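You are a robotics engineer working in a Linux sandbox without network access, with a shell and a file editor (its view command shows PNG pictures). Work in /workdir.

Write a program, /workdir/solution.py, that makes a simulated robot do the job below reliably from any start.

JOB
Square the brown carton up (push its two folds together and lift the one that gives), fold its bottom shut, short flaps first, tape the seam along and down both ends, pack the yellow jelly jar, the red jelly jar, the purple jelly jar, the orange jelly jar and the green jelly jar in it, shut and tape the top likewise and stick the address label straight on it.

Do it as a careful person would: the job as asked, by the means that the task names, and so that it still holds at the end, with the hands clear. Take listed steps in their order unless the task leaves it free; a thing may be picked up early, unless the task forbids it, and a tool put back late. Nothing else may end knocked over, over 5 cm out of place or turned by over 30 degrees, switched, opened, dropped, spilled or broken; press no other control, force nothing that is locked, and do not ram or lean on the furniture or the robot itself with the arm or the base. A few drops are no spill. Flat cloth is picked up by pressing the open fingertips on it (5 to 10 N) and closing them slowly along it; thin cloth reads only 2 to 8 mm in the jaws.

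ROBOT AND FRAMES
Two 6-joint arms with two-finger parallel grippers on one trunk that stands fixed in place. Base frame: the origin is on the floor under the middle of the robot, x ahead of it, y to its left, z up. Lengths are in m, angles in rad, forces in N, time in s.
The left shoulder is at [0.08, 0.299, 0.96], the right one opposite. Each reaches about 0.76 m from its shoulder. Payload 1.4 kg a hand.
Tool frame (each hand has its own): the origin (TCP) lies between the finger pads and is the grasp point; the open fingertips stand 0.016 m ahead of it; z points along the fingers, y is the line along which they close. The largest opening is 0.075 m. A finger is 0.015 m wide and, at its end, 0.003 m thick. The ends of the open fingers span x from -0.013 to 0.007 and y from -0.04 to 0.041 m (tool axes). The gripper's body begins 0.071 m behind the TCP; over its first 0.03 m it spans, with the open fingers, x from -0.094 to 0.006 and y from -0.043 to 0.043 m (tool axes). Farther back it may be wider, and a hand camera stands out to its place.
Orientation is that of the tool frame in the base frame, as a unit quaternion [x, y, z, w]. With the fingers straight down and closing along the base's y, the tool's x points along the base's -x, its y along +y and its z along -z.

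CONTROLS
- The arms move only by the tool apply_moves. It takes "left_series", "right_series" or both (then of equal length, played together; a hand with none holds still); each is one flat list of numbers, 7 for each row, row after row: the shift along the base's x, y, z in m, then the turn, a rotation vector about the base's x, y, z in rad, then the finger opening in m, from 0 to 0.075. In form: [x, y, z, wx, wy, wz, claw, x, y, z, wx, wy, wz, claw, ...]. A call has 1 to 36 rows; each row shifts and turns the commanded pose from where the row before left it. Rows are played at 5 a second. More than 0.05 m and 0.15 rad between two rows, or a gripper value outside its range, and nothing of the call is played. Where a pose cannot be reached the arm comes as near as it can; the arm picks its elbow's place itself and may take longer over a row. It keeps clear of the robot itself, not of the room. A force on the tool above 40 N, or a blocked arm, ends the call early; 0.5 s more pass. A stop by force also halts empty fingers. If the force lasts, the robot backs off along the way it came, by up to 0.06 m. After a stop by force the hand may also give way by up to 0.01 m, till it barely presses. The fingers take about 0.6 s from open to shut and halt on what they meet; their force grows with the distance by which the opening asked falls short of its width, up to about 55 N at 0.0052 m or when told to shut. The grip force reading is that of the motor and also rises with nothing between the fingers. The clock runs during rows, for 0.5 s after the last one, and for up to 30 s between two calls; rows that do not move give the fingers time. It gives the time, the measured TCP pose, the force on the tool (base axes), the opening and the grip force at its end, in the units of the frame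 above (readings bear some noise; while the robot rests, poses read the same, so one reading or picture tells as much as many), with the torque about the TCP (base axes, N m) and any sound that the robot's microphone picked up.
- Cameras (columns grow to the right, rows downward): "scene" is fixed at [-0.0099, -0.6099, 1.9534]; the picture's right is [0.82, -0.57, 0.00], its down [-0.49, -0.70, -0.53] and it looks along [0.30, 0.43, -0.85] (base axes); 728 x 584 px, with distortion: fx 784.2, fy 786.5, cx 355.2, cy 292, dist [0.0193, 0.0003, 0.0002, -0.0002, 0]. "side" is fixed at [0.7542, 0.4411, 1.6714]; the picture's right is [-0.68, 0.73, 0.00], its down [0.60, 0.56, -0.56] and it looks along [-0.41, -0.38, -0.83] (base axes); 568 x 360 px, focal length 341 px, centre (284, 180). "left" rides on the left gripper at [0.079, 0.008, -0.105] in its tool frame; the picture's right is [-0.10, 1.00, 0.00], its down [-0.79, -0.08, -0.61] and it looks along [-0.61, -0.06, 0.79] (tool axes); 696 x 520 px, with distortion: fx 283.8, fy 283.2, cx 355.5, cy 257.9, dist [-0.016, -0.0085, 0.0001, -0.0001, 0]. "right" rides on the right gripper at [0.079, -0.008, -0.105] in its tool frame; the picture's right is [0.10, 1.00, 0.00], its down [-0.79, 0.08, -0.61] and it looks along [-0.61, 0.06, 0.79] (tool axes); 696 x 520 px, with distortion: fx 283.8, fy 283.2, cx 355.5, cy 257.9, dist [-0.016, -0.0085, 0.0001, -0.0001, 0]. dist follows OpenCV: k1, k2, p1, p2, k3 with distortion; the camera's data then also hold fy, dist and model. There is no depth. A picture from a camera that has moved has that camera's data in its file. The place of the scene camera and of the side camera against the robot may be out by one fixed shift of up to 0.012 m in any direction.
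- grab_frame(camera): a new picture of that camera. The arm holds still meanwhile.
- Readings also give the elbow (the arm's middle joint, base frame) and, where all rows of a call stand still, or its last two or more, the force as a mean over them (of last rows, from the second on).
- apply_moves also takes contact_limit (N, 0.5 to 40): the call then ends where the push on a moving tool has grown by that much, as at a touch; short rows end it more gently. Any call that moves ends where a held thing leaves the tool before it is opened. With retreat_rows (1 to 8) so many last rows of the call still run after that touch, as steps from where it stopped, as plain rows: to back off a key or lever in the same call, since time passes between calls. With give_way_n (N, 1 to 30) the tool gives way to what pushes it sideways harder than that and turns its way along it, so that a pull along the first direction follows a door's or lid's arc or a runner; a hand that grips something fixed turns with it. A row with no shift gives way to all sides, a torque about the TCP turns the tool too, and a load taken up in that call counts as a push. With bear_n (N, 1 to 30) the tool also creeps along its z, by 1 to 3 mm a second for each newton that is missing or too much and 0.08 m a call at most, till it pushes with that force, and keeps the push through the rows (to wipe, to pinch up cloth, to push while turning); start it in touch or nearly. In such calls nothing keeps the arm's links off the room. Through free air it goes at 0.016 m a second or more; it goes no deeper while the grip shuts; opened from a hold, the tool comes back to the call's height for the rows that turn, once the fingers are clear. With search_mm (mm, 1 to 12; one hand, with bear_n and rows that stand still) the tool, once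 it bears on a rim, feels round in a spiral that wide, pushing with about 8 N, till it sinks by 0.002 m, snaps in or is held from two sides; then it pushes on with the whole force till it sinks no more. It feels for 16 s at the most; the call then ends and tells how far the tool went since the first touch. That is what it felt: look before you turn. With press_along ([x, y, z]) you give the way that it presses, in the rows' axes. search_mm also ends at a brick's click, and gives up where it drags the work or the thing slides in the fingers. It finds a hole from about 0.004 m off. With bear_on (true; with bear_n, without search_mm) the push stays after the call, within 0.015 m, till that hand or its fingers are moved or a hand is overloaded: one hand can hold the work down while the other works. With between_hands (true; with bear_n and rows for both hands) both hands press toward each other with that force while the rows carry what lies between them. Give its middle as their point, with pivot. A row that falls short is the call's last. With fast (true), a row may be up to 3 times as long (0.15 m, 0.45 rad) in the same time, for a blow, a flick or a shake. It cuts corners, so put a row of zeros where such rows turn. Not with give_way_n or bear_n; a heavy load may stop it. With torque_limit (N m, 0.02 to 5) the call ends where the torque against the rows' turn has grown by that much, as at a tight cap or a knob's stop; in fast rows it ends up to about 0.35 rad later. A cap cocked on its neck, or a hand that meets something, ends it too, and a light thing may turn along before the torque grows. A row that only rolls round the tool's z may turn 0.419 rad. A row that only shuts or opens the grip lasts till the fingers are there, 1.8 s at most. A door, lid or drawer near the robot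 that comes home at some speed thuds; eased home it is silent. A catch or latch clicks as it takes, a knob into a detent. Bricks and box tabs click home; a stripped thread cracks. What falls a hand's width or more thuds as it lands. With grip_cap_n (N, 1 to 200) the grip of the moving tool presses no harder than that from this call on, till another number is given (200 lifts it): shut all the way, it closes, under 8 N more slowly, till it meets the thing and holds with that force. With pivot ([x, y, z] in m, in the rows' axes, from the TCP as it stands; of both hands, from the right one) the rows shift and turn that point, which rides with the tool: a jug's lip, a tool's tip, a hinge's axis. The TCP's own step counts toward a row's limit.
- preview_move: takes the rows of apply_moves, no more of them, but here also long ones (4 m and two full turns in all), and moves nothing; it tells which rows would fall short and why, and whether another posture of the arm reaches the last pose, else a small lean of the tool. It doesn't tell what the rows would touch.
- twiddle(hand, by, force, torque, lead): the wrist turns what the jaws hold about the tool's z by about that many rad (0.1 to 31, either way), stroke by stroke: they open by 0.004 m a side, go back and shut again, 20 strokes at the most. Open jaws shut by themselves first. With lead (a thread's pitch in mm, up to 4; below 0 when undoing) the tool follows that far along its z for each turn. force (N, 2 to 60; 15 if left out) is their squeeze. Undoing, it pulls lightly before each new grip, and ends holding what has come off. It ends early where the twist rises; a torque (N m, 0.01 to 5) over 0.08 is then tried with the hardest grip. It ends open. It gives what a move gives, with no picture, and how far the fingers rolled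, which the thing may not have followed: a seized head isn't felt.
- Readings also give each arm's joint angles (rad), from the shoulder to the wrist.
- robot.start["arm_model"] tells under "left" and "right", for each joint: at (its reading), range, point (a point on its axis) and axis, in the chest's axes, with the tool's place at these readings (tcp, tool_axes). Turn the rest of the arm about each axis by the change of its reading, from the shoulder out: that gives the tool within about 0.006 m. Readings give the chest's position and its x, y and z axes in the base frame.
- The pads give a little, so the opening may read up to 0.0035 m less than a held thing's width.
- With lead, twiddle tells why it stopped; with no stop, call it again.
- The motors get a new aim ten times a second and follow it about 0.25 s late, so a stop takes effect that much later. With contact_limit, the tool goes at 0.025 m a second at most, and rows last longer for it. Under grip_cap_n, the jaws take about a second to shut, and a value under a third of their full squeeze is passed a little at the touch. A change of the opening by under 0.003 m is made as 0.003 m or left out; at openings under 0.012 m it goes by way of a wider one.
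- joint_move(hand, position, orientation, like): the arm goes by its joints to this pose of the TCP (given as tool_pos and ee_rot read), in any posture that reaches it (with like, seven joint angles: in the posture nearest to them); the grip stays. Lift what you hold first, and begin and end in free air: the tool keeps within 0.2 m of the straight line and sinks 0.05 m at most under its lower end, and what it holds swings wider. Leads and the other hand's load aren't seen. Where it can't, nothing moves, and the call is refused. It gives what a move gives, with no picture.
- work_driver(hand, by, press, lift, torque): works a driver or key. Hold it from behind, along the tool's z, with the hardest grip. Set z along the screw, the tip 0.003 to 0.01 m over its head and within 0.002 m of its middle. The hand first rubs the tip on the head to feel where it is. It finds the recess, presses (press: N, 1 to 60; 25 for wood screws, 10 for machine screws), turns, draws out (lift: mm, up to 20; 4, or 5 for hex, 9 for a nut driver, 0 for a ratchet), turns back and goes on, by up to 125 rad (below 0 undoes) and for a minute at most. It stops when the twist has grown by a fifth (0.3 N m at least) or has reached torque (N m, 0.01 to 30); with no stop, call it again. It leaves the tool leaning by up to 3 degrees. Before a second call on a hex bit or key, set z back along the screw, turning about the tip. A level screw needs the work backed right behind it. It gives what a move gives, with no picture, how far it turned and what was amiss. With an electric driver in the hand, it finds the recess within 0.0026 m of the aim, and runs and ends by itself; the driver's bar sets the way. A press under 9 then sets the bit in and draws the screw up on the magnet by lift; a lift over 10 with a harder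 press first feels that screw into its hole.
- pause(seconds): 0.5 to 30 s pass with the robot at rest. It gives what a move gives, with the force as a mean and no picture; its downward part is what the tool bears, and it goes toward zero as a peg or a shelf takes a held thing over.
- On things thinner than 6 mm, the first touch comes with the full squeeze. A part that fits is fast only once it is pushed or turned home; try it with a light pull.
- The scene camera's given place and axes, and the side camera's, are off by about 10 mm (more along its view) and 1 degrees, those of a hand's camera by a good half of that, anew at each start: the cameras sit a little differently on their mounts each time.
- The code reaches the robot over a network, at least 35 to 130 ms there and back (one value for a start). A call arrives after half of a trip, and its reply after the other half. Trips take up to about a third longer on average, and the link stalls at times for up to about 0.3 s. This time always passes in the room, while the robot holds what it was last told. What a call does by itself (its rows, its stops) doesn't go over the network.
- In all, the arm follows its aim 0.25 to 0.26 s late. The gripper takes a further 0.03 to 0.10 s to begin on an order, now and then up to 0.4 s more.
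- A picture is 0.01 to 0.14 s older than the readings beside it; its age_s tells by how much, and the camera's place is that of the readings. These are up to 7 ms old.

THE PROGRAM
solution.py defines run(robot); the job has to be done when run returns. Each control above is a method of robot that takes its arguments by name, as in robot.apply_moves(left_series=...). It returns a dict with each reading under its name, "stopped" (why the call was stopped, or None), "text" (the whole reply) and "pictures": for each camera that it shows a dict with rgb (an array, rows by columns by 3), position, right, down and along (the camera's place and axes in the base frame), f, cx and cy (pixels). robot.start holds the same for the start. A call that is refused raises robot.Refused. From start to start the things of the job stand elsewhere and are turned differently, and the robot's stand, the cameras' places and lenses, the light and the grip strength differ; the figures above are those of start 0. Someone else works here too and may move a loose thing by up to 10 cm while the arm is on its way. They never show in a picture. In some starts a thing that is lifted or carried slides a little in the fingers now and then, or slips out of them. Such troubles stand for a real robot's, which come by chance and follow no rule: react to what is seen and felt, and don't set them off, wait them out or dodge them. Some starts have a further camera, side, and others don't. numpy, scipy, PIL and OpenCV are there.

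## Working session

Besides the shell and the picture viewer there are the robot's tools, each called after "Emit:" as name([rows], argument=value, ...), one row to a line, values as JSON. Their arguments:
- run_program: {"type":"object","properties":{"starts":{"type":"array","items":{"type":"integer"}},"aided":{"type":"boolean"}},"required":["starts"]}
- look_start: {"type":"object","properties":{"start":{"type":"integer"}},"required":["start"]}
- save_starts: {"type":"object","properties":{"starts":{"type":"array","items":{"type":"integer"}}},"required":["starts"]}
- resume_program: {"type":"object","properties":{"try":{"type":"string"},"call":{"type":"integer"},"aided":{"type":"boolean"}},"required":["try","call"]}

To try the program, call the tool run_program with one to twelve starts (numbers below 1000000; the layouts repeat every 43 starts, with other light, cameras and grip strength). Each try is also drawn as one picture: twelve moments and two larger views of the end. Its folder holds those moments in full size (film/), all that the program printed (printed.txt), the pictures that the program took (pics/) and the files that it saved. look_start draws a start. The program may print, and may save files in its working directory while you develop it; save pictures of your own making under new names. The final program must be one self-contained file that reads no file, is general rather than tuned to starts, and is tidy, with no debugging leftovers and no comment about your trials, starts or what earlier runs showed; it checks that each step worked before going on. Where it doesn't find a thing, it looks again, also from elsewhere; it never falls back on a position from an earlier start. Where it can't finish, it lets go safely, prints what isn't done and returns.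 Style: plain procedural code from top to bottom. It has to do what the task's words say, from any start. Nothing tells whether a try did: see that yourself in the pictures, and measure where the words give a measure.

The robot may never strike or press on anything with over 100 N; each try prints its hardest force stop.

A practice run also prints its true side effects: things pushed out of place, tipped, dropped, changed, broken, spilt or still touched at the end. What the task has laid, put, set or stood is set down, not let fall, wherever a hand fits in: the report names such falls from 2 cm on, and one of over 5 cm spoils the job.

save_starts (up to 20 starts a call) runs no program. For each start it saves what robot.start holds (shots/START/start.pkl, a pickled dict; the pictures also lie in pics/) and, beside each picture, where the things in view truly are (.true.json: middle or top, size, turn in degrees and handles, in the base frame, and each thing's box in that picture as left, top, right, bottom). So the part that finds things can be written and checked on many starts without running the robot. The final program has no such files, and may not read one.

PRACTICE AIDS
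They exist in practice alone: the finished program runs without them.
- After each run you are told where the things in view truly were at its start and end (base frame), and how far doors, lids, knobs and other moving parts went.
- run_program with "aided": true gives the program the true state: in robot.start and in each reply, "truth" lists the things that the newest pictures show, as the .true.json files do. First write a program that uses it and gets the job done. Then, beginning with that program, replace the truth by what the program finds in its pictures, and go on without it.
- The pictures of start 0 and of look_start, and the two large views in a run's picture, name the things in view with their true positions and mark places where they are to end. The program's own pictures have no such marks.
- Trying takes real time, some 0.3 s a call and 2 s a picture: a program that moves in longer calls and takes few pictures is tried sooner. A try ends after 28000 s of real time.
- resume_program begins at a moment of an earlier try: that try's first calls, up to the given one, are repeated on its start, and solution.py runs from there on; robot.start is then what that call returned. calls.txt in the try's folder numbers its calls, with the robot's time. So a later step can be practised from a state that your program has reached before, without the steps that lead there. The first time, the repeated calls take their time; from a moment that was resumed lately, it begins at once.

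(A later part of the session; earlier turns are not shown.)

```bash
cd /workdir; ls; ls src dev; wc -l src/*.py; cat solution.py | head -30
```

```text
build.py
cache
dev
last.sh
lay.py
logs.sh
pics
runs
shots
solution.py
src
start0
two.sh
v
z.sh
dev:
__pycache__
allq.py
ba.py
ba3.py
cam.py
chk1.py
data.py
dry.py
ed.py
fit.py
gauge.py
geo.py
gunk.py
kin.py
kp.py
layouts.py
lib.py
lib0.py
mont.py
ortho.py
post.py
quick.py
resid.py
retrack.py
search1.py
search2.py
search3.py
search4.py
search5.py
search6.py
search7.py
sol.sh
steps.sh
t.py
t1.py
t2.py
t3.py
t4.py
t5.py
t6.py

src:
a_base.py
b_motion.py
c_room.py
d_carton.py
e_see.py
f_find.py
g_plan.py
h_look.py
i_open.py
j_close.py
k_carry.py
l_tape.py
m_turn.py
n_jars.py
o_label.py
p_job.py
  247 src/a_base.py
  285 src/b_motion.py
  102 src/c_room.py
   33 src/d_carton.py
  174 src/e_see.py
  186 src/f_find.py
   59 src/g_plan.py
   67 src/h_look.py
  201 src/i_open.py
  181 src/j_close.py
   80 src/k_carry.py
  188 src/l_tape.py
   37 src/m_turn.py
  140 src/n_jars.py
   78 src/o_label.py
  130 src/p_job.py
 2188 total
import sys; sys.path.insert(0,'/workdir/dev')
from lib import *
@main
def run(robot):
    job(robot)
```

```bash
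cd /workdir; cat src/a_base.py src/b_motion.py
```

```text
from contextlib import suppress
from types import SimpleNamespace

import cv2
import numpy as np
from scipy import ndimage
from scipy.linalg import block_diag
from scipy.optimize import least_squares
from scipy.sparse import coo_matrix
from scipy.sparse.csgraph import connected_components
from scipy.spatial.distance import cdist
from scipy.spatial.transform import Rotation

LEFT, RIGHT, SCENE = "left", "right", "scene"
HANDS = (LEFT, RIGHT)
SIDE, OTHER = {LEFT: 1.0, RIGHT: -1.0}, {LEFT: RIGHT, RIGHT: LEFT}
EX, EY, EZ = np.eye(3)
rad = np.radians


# ---------------------------------------------------------------- small geometry

def vec(*values):
    return np.array(values, float)


def unit(v):
    return np.asarray(v, float) / np.linalg.norm(v)


def turn(rotvec):
    return Rotation.from_rotvec(rotvec).as_matrix()


def rotvec(R):
    return Rotation.from_matrix(R).as_rotvec()


def rot_x(a):
    c, s = np.cos(a), np.sin(a)
    return np.array([[1, 0, 0], [0, c, -s], [0, s, c]])


def rot_y(a):
    c, s = np.cos(a), np.sin(a)
    return np.array([[c, 0, s], [0, 1, 0], [-s, 0, c]])


def rot_z(a):
    c, s = np.cos(a), np.sin(a)
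    return np.array([[c, -s, 0], [s, c, 0], [0, 0, 1]])


def yaw_of(R):
    return np.degrees(np.arctan2(R[1, 0], R[0, 0]))


def tool_axes(z, x):
    """Tool orientation with the fingers along z and the camera's side toward x."""
    z = unit(z)
    x = unit(np.asarray(x, float) - z * np.dot(x, z))
    return np.column_stack([x, np.cross(z, x), z])


def pointing(yaw=0.0, tilt=0.0, roll=0.0):
    """Fingers down, tilted outward along the heading yaw, then rolled (degrees)."""
    return rot_z(rad(yaw)) @ rot_y(-rad(tilt)) @ np.diag([-1.0, 1.0, -1.0]) @ rot_z(-rad(roll))


# ---------------------------------------------------------------- arm kinematics
# Joints: base yaw, shoulder, elbow, wrist pitch, wrist yaw, roll.

ARM_BASE = {LEFT: vec(0.06, 0.3, 0.96), RIGHT: vec(0.06, -0.3, 0.96)}
SHOULDER, UPPER_ARM, FOREARM, WRIST = 0.02, 0.264, vec(0.245, 0, 0.06), 0.074
WRIST_TO_TCP = vec(0.044, 0, 0.1663)
TOOL_AT_ZERO = rot_y(np.pi / 2)
JOINT_LOW = vec(-2.5, -1.536, 0.035, -1.536, -1.536, -2.059)
JOINT_HIGH = vec(2.5, 2.059, 3.054, 1.536, 1.536, 2.059)
BACKLASH = rad([0.135, 0, 0, 0, 0.03, 0.035])
STIFFNESS, LEVERS = vec(80, 80, 80, 10, 10, 10), vec(0.6, 0.6, 0.55, 0.26, 0.19, 0.08)
FLEX = rad([0.03, 0.03, 0.025, 0.25, 0.65, 0.3])
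MOST_GIVE = 0.095
WIDE, TIP, NO_PUSH, NO_LOAD = 0.075, vec(0, 0, 0.016), np.zeros(6), (0.0, np.zeros(3))


def links(hand, q):
    """Shoulder, elbow and wrist with the axes of the links that follow them, then the tool's pose."""
    A = rot_z(q[0])
    shoulder, upper = ARM_BASE[hand] + A[:, 0] * SHOULDER, A @ rot_y(q[1])
    elbow, fore = shoulder + upper[:, 2] * UPPER_ARM, upper @ rot_y(q[2] - np.pi / 2)
    wrist, last = elbow + fore @ FOREARM, fore @ rot_y(q[3])
    R = last @ rot_z(q[4]) @ rot_x(q[5]) @ TOOL_AT_ZERO
    return (shoulder, upper), (elbow, fore), (wrist, last), (wrist + last[:, 0] * WRIST + R @ WRIST_TO_TCP, R)


def forward(hand, q):
    return links(hand, q)[3]


def inverse(hand, p, R):
    """Joint angles for a pose, and by how much the arm could still stretch."""
    w = p - R @ WRIST_TO_TCP - ARM_BASE[hand]
    yaw = np.arctan2(w[1], w[0])
    M = rot_z(-yaw) @ R @ TOOL_AT_ZERO.T
    side = np.arcsin(np.clip(M[1, 0], -1, 1))
    pitch = (np.arctan2(-M[2, 0], M[0, 0]) + np.pi / 2) % (2 * np.pi) - np.pi / 2
    N = (rot_y(pitch) @ rot_z(side)).T @ M
    out = np.hypot(w[0], w[1]) - WRIST * np.cos(pitch) - SHOULDER
    up = w[2] + WRIST * np.sin(pitch)
    a, b, d = UPPER_ARM, np.linalg.norm(FOREARM), np.hypot(out, up)
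    shoulder = np.pi / 2 - np.arctan2(up, out) - np.arccos(np.clip((a * a + d * d - b * b) / (2 * a * d), -1, 1))
    elbow = np.arccos(np.clip((d * d - a * a - b * b) / (2 * a * b), -1, 1)) + np.arctan2(FOREARM[2], FOREARM[0])
    q = vec(yaw, shoulder, elbow, pitch - shoulder - elbow + np.pi / 2, side, np.arctan2(N[2, 1], N[1, 1]))
    return q, a + b - d


def joint_readings(hand, reply):
    j, s = reply[hand + "_joint angles"], SIDE[hand]
    return vec(-s * j[0], j[1], j[3], j[4], s * (j[5] - np.pi / 2), -s * j[6])


def sag(q):
    """How far the links hang behind their motors under the arm's own weight."""
    forearm = q[1] + q[2] - np.pi / 2
    pitch = forearm + q[3]
    on_yaw = -0.48 * np.sin(pitch) * np.sin(q[4])
    on_pitch = np.cos(pitch) * (1.14 + 0.48 * np.cos(q[4]))
    on_elbow = on_pitch + 20.3 * (rot_y(forearm) @ FOREARM)[0]
    on_shoulder = on_elbow + 8.5 * np.sin(q[1])
    return rad([0, 0.3 + 0.03 * on_shoulder, 0.15 + 0.025 * on_elbow, 0.25 * on_pitch + 0.15 * np.tanh(on_pitch / 0.03),
                0.65 * on_yaw + 0.06 * np.tanh(on_yaw / 0.03), 0])


# ---------------------------------------------------------------- cameras

def lens(picture):
    K = np.array([[picture["f"], 0, picture["cx"]], [0, picture.get("fy", picture["f"]), picture["cy"]], [0, 0, 1]])
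    return K, np.array(picture.get("dist", np.zeros(5)), float)


def camera_axes(picture):
    return Rotation.from_matrix(np.column_stack([picture["right"], picture["down"], picture["along"]])).as_matrix()


def normalised(picture, pixels):
    K, dist = lens(picture)
    xy = cv2.undistortPoints(np.asarray(pixels, float).reshape(-1, 1, 2), K, dist).reshape(-1, 2)
    return np.column_stack([xy, np.ones(len(xy))])


def features(picture):
    grey = cv2.createCLAHE(2.0, (6, 6)).apply(cv2.cvtColor(picture["rgb"], cv2.COLOR_RGB2GRAY))
    mask = np.full(grey.shape, 255, np.uint8)
    fingers = np.array([[-105, -55], [-55, -55], [-60, 100], [50, 100], [45, -55], [95, -55],
                        [235, 110], [205, 400], [-235, 400], [-255, 110]])
    cv2.fillPoly(mask, [(fingers * picture["f"] / 284 + [picture["cx"], picture["cy"]]).astype(np.int32)], 0)
    points, descriptors = cv2.SIFT_create(1800, contrastThreshold=0.02).detectAndCompute(grey, mask)
    if len(points) < 10:
        return np.zeros((0, 3)), np.zeros((0, 128), np.float32)
    return normalised(picture, [k.pt for k in points]), np.sqrt(descriptors / descriptors.sum(1, keepdims=True))


def matches(a, b):
    """Index pairs of the features that two pictures share and that fit one rigid motion."""
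    if min(len(a[0]), len(b[0])) < 10:
        return []
    likeness = a[1] @ b[1].T
    rows, best = np.arange(len(likeness)), likeness.argmax(1)
    mutual = likeness.argmax(0)[best] == rows
    first = likeness[rows, best].copy()
    likeness[rows, best] = 0
    keep = np.flatnonzero(mutual & (1 - first < 0.6 * (1 - likeness.max(1))))
    if len(keep) < 15:
        return []
    _, fits = cv2.findEssentialMat(a[0][keep, :2], b[0][best[keep], :2], np.eye(3), cv2.RANSAC, 0.999, 0.003, 400)
    if fits is None or fits.sum() < 12:
        return []
    return [(k, best[k]) for k in keep[fits[:, 0] > 0]]


def tracks(views):
    """For each feature seen in several views: its ray in each view, and which views show it."""
    found = [features(v) for v in views]
    first = np.cumsum([0] + [len(f[0]) for f in found])
    links = np.array([(first[i] + a, first[j] + b) for i in range(len(views)) for j in range(i)
                      for a, b in matches(found[i], found[j])], int).reshape(-1, 2)
    count, track = connected_components(coo_matrix((np.ones(len(links)), links.T), (first[-1], first[-1])), False)
    view = np.repeat(np.arange(len(views)), np.diff(first))
    rays, seen = np.ones((count, len(views), 3)), np.zeros((count, len(views)), int)
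    rays[track, view] = np.vstack([f[0] for f in found])
    np.add.at(seen, (track, view), 1)
    keep = (seen.max(1) == 1) & (seen.sum(1) >= 2)
    return rays[keep], seen[keep] > 0


def hand_camera_pose(view, errors):
    """True place and axes of a hand's camera, given that arm's twelve errors."""
    q = view["joints"]
    p, R = forward(view["hand"], q + sag(q) + view["slack"] + errors[:6])
    return p + R @ (view["mount"][0] + errors[6:9]), R @ turn(errors[9:12]) @ view["mount"][1]


def solve_errors(views):
    """Bundle adjustment: the joint offsets and camera mounts under which all shared features line up."""
    n = len(views)
    rays, seen = tracks(views)
    spread = np.r_[np.tile(np.r_[rad([2, 0.2, 0.2, 4, 4, 3]), [0.004] * 3, rad([0.5] * 3)], 2),
                   np.tile([0.0003] * 3 + [0.001] * 3, n)]

    def poses(x):
        out = [hand_camera_pose(v, x[:12] if v["hand"] == LEFT else x[12:24]) for v in views]
        own = x[24:].reshape(n, 6)
        return np.array([c for c, _ in out]) + own[:, :3], turn(own[:, 3:]) @ np.array([A for _, A in out])

    x = np.zeros(len(spread))
    for step, scale in enumerate(np.repeat([20, 8, 3, 1.5, 1.0, 0.7, 0.7], 4)):
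        place, axes = poses(x)
        if step <= 16 and step % 4 == 0:
            d = np.einsum("nij,pnj->pni", axes, rays / np.linalg.norm(rays, axis=2, keepdims=True))
            across = (np.eye(3) - d[..., None] * d[..., None, :]) * seen[..., None, None]
            points = np.linalg.solve(across.sum(1) + 1e-9 * np.eye(3), (across @ place[..., None]).sum(1))[..., 0]
        offset = points[:, None] - place
        local = np.einsum("nji,pnj->pni", axes, offset)
        depth = np.maximum(local[..., 2:], 0.05)
        miss = 284 * (local[..., :2] / depth - rays[..., :2])
        size = np.linalg.norm(miss, axis=2)
        ahead = ~(seen & (local[..., 2] < 0.08)).any(1, keepdims=True)
        w = seen * ahead / np.hypot(scale, size)
        by_point = 284 * (w[..., None] / depth)[..., None] * (
            axes.transpose(0, 2, 1)[:, :2] - (local[..., :2] / depth)[..., None] * axes[:, None, :, 2])
        by_pose = np.concatenate([-by_point, np.cross(by_point, offset[:, :, None])], 3)
        miss *= w[..., None]
        slack = np.linalg.inv(np.einsum("pnki,pnkj->pij", by_point, by_point) + 0.25 * np.eye(3))
        shared = np.einsum("pnki,pnkj->pnij", by_pose, by_point).reshape(len(rays), 6 * n, 3)
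        pull = np.einsum("pnki,pnk->pi", by_point, miss)
        H = block_diag(*np.einsum("pnki,pnkj->nij", by_pose, by_pose)) - np.tensordot(shared @ slack, shared, ([0, 2], [0, 2]))
        g = np.einsum("pnki,pnk->ni", by_pose, miss).ravel() - np.einsum("pai,pi->a", shared @ slack, pull)
        chain = np.eye(6 * n, len(x), 24)
        for k in range(24):
            p, A = poses(x + 1e-5 * (np.arange(len(x)) == k))
            chain[:, k] = np.column_stack([p - place, rotvec(A @ axes.transpose(0, 2, 1))]).ravel() / 1e-5
        H = chain.T @ H @ chain + np.diag(spread ** -2)
        dx = -np.linalg.solve(H, chain.T @ g + x / spread ** 2)
        x += dx
        points -= np.einsum("pij,pj->pi", slack, pull + np.einsum("pai,a->pi", shared, chain @ dx))
    fits = seen & ahead & (size < 1.0)
    return {LEFT: x[:12], RIGHT: x[12:24]}, np.linalg.inv(H)[:24, :24], points[fits.sum(1) >= 3]


# ---------------------------------------------------------------- moving the arms
# Poses are given as they truly are; the arm's errors are taken out on the way to the robot.

S = SimpleNamespace()


class Trouble(Exception):
    """A step did not work."""


def begin(robot):
    S.robot, S.reply, S.box, S.things = robot, robot.start, None, {}
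    S.errors = {LEFT: np.zeros(12), RIGHT: np.zeros(12), SCENE: np.zeros(6)}
    S.joints = {h: joint_readings(h, S.reply) for h in HANDS}
    S.slack = {h: np.zeros(6) for h in HANDS}
    S.trim = {h: np.zeros(6) for h in HANDS}
    S.load = {h: NO_LOAD for h in HANDS}
    S.held = {h: balls() for h in HANDS}
    S.grip = {h: None for h in HANDS}
    S.adrift, S.swaying, S.taken_from, S.packed, S.strips = set(), False, {}, {h: [] for h in HANDS}, 0
    S.aim = {h: (None, None, WIDE, NO_PUSH) for h in HANDS}
    S.command = {h: read_pose(h) for h in HANDS}
    S.aim = {h: (*where(h), min(opening(h), WIDE), NO_PUSH) for h in HANDS}


def call(name, **arguments):
    if name == "grab_frame" and S.swaying:
        call("pause", seconds=0.5)
    try:
        reply = getattr(S.robot, name)(**arguments)
    except S.robot.Refused as refusal:
        raise Trouble(f"the robot refused a call ({refusal})")
    S.swaying = name in ("apply_moves", "joint_move")
    S.reply = {**S.reply, **reply} if name == "grab_frame" else reply
    for h in HANDS:
        q = joint_readings(h, S.reply)
        S.slack[h] = np.clip(S.slack[h] - (q - S.joints[h]), -BACKLASH, BACKLASH)
        S.joints[h] = q
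    return reply


def read_pose(hand):
    return np.array(S.reply[hand + "_tool_pos"]), Rotation.from_quat(S.reply[hand + "_ee_rot"]).as_matrix()


def where(hand):
    q = S.joints[hand]
    return forward(hand, q + sag(q) + S.slack[hand] + S.errors[hand][:6] - FLEX * torques(hand, q, S.aim[hand][3]))


def opening(hand):
    return S.reply[hand + "_opening"]


def holds(hand, least, most):
    return least < opening(hand) < most and S.reply[hand + "_gripper_force"] > 10


def holds_flap(hand):
    return holds(hand, 0.001, 0.007)


def busy(hand):
    return S.grip[hand] or S.aim[hand][3].any() or holds_flap(hand)


def force(hand):
    return np.array(S.reply.get(hand + "_mean force", S.reply[hand + "_ft_force"]))


def motor_angles(hand, p, R):
    q, stretch = inverse(hand, p, R)
    return q - sag(q) - S.errors[hand][:6], stretch


def reserve(hand, p, R):
    """Least distance of any joint from its limit at this pose; below zero it is out of reach."""
    q, stretch = motor_angles(hand, p, R)
    return min((q - JOINT_LOW).min(), (JOINT_HIGH - q).min(), 8 * stretch)


def reachable(hand, waypoint):
    """The waypoint, turned about the fingertips or the held thing as far as the joints' limits need it."""
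    p, R, *rest = waypoint
    if reserve(hand, p, R) > 0.03:
        return waypoint
    spot = S.grip[hand].p if S.grip[hand] else TIP
    low, high = np.maximum(JOINT_LOW + 0.04, (-3, -3, 0.54, -3, -3, -3)), JOINT_HIGH - 0.04

    def reached(q):
        return forward(hand, q + sag(q) + S.errors[hand][:6])

    def shortfall(q):
        place, axes = reached(q)
        return np.r_[place - p + (axes - R) @ spot, 0.01 * rotvec(axes @ R.T)]

    best = least_squares(shortfall, np.clip(motor_angles(hand, p, R)[0], low, high), bounds=(low, high))
    if np.linalg.norm(best.fun) > 0.012:
        raise Trouble(f"a place is out of the {hand} arm's reach")
    return *reached(best.x), *rest


def jacobian(hand, q):
    """Motion of the fingertips and turn of the hand per joint."""
    p, R = forward(hand, q)
    moved = [forward(hand, q + 1e-5 * d) for d in np.eye(6)]
    return np.column_stack([np.r_[p1 - p + (R1 - R) @ TIP, rotvec(R1 @ R.T)] for p1, R1 in moved]) / 1e-5


def torques(hand, q, push):
    """What the joints exert to push with the fingertips and to bear the hand's load."""
    weight, middle = S.load[hand]
    lever = forward(hand, q)[1] @ (middle - TIP)
    return jacobian(hand, q).T @ (push + weight * np.r_[EZ, np.cross(lever, EZ)])


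def command_for(hand, p, R, push):
    """The pose to command so that the soft arm rests at p, R while it exerts push."""
    q = motor_angles(hand, p, R)[0]
    if push.any() or S.load[hand][0]:
        give = torques(hand, q, push) * (1 / STIFFNESS + FLEX)
        q = q + give / max(1, np.linalg.norm(jacobian(hand, q)[:3] @ give) / MOST_GIVE)
    return forward(hand, np.clip(q + S.trim[hand], JOINT_LOW, JOINT_HIGH))


def pose(hand, p=None, R=None, claw=None, push=None):
    """A waypoint; what is left out stays as the hand is aimed now."""
    if push is not None and len(push) == 3:
        push = np.r_[push, 0, 0, 0]
    return tuple(old if new is None else new for old, new in zip(S.aim[hand], (p, R, claw, push)))


def blend(a, b, share):
    return a[0] + share * (b[0] - a[0]), turn(share * rotvec(b[1] @ a[1].T)) @ a[1]


def between(a, b, share):
    return *blend(a, b, share), b[2], a[3] + share * (b[3] - a[3])


def rows_along(paths, speed):
    """Rows for hands that pass their waypoints together, at speed m/s."""
    rows, last = {h: [] for h in paths}, {h: S.aim[h] for h in paths}
    for k in range(max(map(len, paths.values()))):
        goal = {h: reachable(h, path[min(k, len(path) - 1)]) for h, path in paths.items()}
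        count = max(max(np.linalg.norm(goal[h][0] - last[h][0]) / (speed / 5), np.linalg.norm(goal[h][3] - last[h][3]) / 3,
                        np.linalg.norm(rotvec(goal[h][1] @ last[h][1].T)) / min(0.13, 0.05 + speed / 2)) for h in paths)
        count = max(1, int(np.ceil(count - 1e-6)))
        for h in paths:
            rows[h] += [between(last[h], goal[h], (i + 1) / count) for i in range(count)]
        last = goal
    return rows


def play(rows):
    for first in range(0, len(next(iter(rows.values()))), 36):
        series, commands = {}, {}
        for h in rows:
            commands[h], numbers = [S.command[h]], []
            for p, R, claw, push in rows[h][first:first + 36]:
                (p0, R0), (p1, R1) = commands[h][-1], command_for(h, p, R, push)
                share = 1 / max(1, np.linalg.norm(p1 - p0) / 0.049, np.linalg.norm(rotvec(R1 @ R0.T)) / 0.148)
                shift, spin = share * (p1 - p0), share * rotvec(R1 @ R0.T)
                commands[h].append((p0 + shift, turn(spin) @ R0))
                numbers += [*shift, *spin, np.clip(claw, 0, WIDE)]
            series[h + "_series"] = [float(v) for v in numbers]
        stopped = call("apply_moves", **series)["stopped"]
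        for h in rows:
            aims = [S.aim[h]] + rows[h][first:first + 36]
            S.command[h], S.aim[h] = commands[h][-1], aims[-1]
            if stopped or any(key.startswith(h + " hand out of reach") for key in S.reply):
                S.adrift.add(h)
            if stopped:
                S.command[h] = read_pose(h)
                S.aim[h], S.trim[h] = (*where(h), aims[-1][2], NO_PUSH), np.zeros(6)
        if stopped:
            raise Trouble(f"a move was stopped ({stopped})")


def move_both(paths, speed=0.2):
    play(rows_along(paths, speed))


def together(*steps, speed):
    move_both({h: [step[h] for step in steps] for h in HANDS}, speed)


def move(hand, *path, speed=0.2):
    move_both({hand: path}, speed)


def push_with(hand, push):
    move(hand, pose(hand, push=push))


def shift(hand, by, claw=None, speed=0.2):
    move(hand, pose(hand, S.aim[hand][0] + by, claw=claw), speed=speed)


def miss(hand):
    """By how much the fingertips and the hand's turn fall short of their aim, apart from the way that it pushes."""
    (p, R), (goal, axes, _, push) = where(hand), S.aim[hand]
    short = goal - p + (axes - R) @ TIP
    if push[:3].any():
        short -= unit(push[:3]) * (short @ unit(push[:3]))
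    return np.r_[short, rotvec(axes @ R.T)]


def settle(*hands, within=0.0015, most=6):
    """Nudges the motors, with up to most newtons, until friction and load no longer keep the hands off their aims."""
    for _ in range(5):
        off = [h for h in hands if np.linalg.norm(miss(h) * (1, 1, 1, 0.1, 0.1, 0.1)) > within]
        if not off:
            return
        for h in off:
            J = jacobian(h, S.joints[h])
            trim = S.trim[h] + 0.8 * np.linalg.solve(J.T @ J + 1e-5 * np.eye(6), J.T @ miss(h))
            S.trim[h] = trim / max(1, np.max(abs(trim * STIFFNESS) / (most * LEVERS)))
        move_both({h: [S.aim[h]] * 2 for h in off})


def ease(*hands):
    """The hands stay, but push no more."""
    for hand in hands:
        S.trim[hand] = np.zeros(6)
    move_both({h: [pose(h, push=NO_PUSH)] * 2 for h in hands})


def anchor(hand):
    """In free air: makes the robot's commanded pose known again."""
    S.adrift.discard(hand)
    S.trim[hand], S.aim[hand] = np.zeros(6), (*where(hand), S.aim[hand][2], NO_PUSH)
    p, R = command_for(hand, *S.aim[hand][:2], NO_PUSH)
    with suppress(Trouble):
        call("joint_move", hand=hand, position=p.tolist(), orientation=Rotation.from_matrix(R).as_quat().tolist())
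        S.command[hand] = p, R


def look(camera, picture=None):
    """A picture with what is needed to place it."""
    view = dict(picture or call("grab_frame", camera=camera)["pictures"][camera], hand=camera)
    view["smooth"] = cv2.GaussianBlur(view["rgb"].astype(np.float32), (0, 0), 0.7)
    view["arms"] = np.vstack([pose_balls(h, (*where(h), opening(h))) for h in HANDS if h != camera])
    if camera in HANDS:
        q = S.joints[camera]
        p, R = forward(camera, q)
        view.update(joints=q, slack=S.slack[camera] - FLEX * torques(camera, q, S.aim[camera][3]), claw=opening(camera),
                    mount=(R.T @ (view["position"] - p), R.T @ camera_axes(view)))
    return place_view(view)


def place_view(view):
    errors = S.errors[view["hand"]]
    if view["hand"] in HANDS:
        view["place"], view["axes"] = hand_camera_pose(view, errors)
    else:
        view["place"], view["axes"] = view["position"] + errors[:3], turn(errors[3:]) @ camera_axes(view)
    view["free"] = free_pixels(view)
    return view


# x, y, z of the left hand, its tilt outward, its lean and its roll; the right hand mirrors them.
SURVEY = [(0.29, 0.42, 1.00, -8, 0, -35), (0.29, 0.44, 0.95, 25, -15, 10), (0.43, 0.34, 1.04, 30, -15, -50),
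          (0.35, 0.24, 0.95, 35, -35, -90), (0.39, 0.15, 0.97, 10, -30, -70), (0.47, 0.20, 1.02, 27, -5, 80),
          (0.37, 0.27, 0.93, 25, -10, 70), (0.24, 0.23, 0.95, 50, 25, 80), (0.30, 0.22, 1.02, 5, 10, 0)]


def survey_pose(hand, x, y, z, tilt, lean, roll):
    s = SIDE[hand]
    R = rot_z(np.arctan2(s * (y - 0.3), x - 0.06)) @ rot_y(-rad(tilt)) @ rot_x(rad(s * lean)) @ pointing() @ rot_z(rad(s * roll))
    return vec(x, s * y, z), R, WIDE, NO_PUSH


def calibrate():
    """Looks over the table from many sides and learns the arms' errors from the pictures."""
    views = [look(h, S.robot.start["pictures"][h]) for h in HANDS]
    for entry in SURVEY:
        move_both({h: [survey_pose(h, *entry)] * 2 for h in HANDS})
        views += [look(h) for h in HANDS]
    errors, S.doubt, S.points = solve_errors(views)
    S.errors.update(errors)
    S.aim = {h: (*where(h), WIDE, NO_PUSH) for h in HANDS}
    return [place_view(v) for v in views]
```

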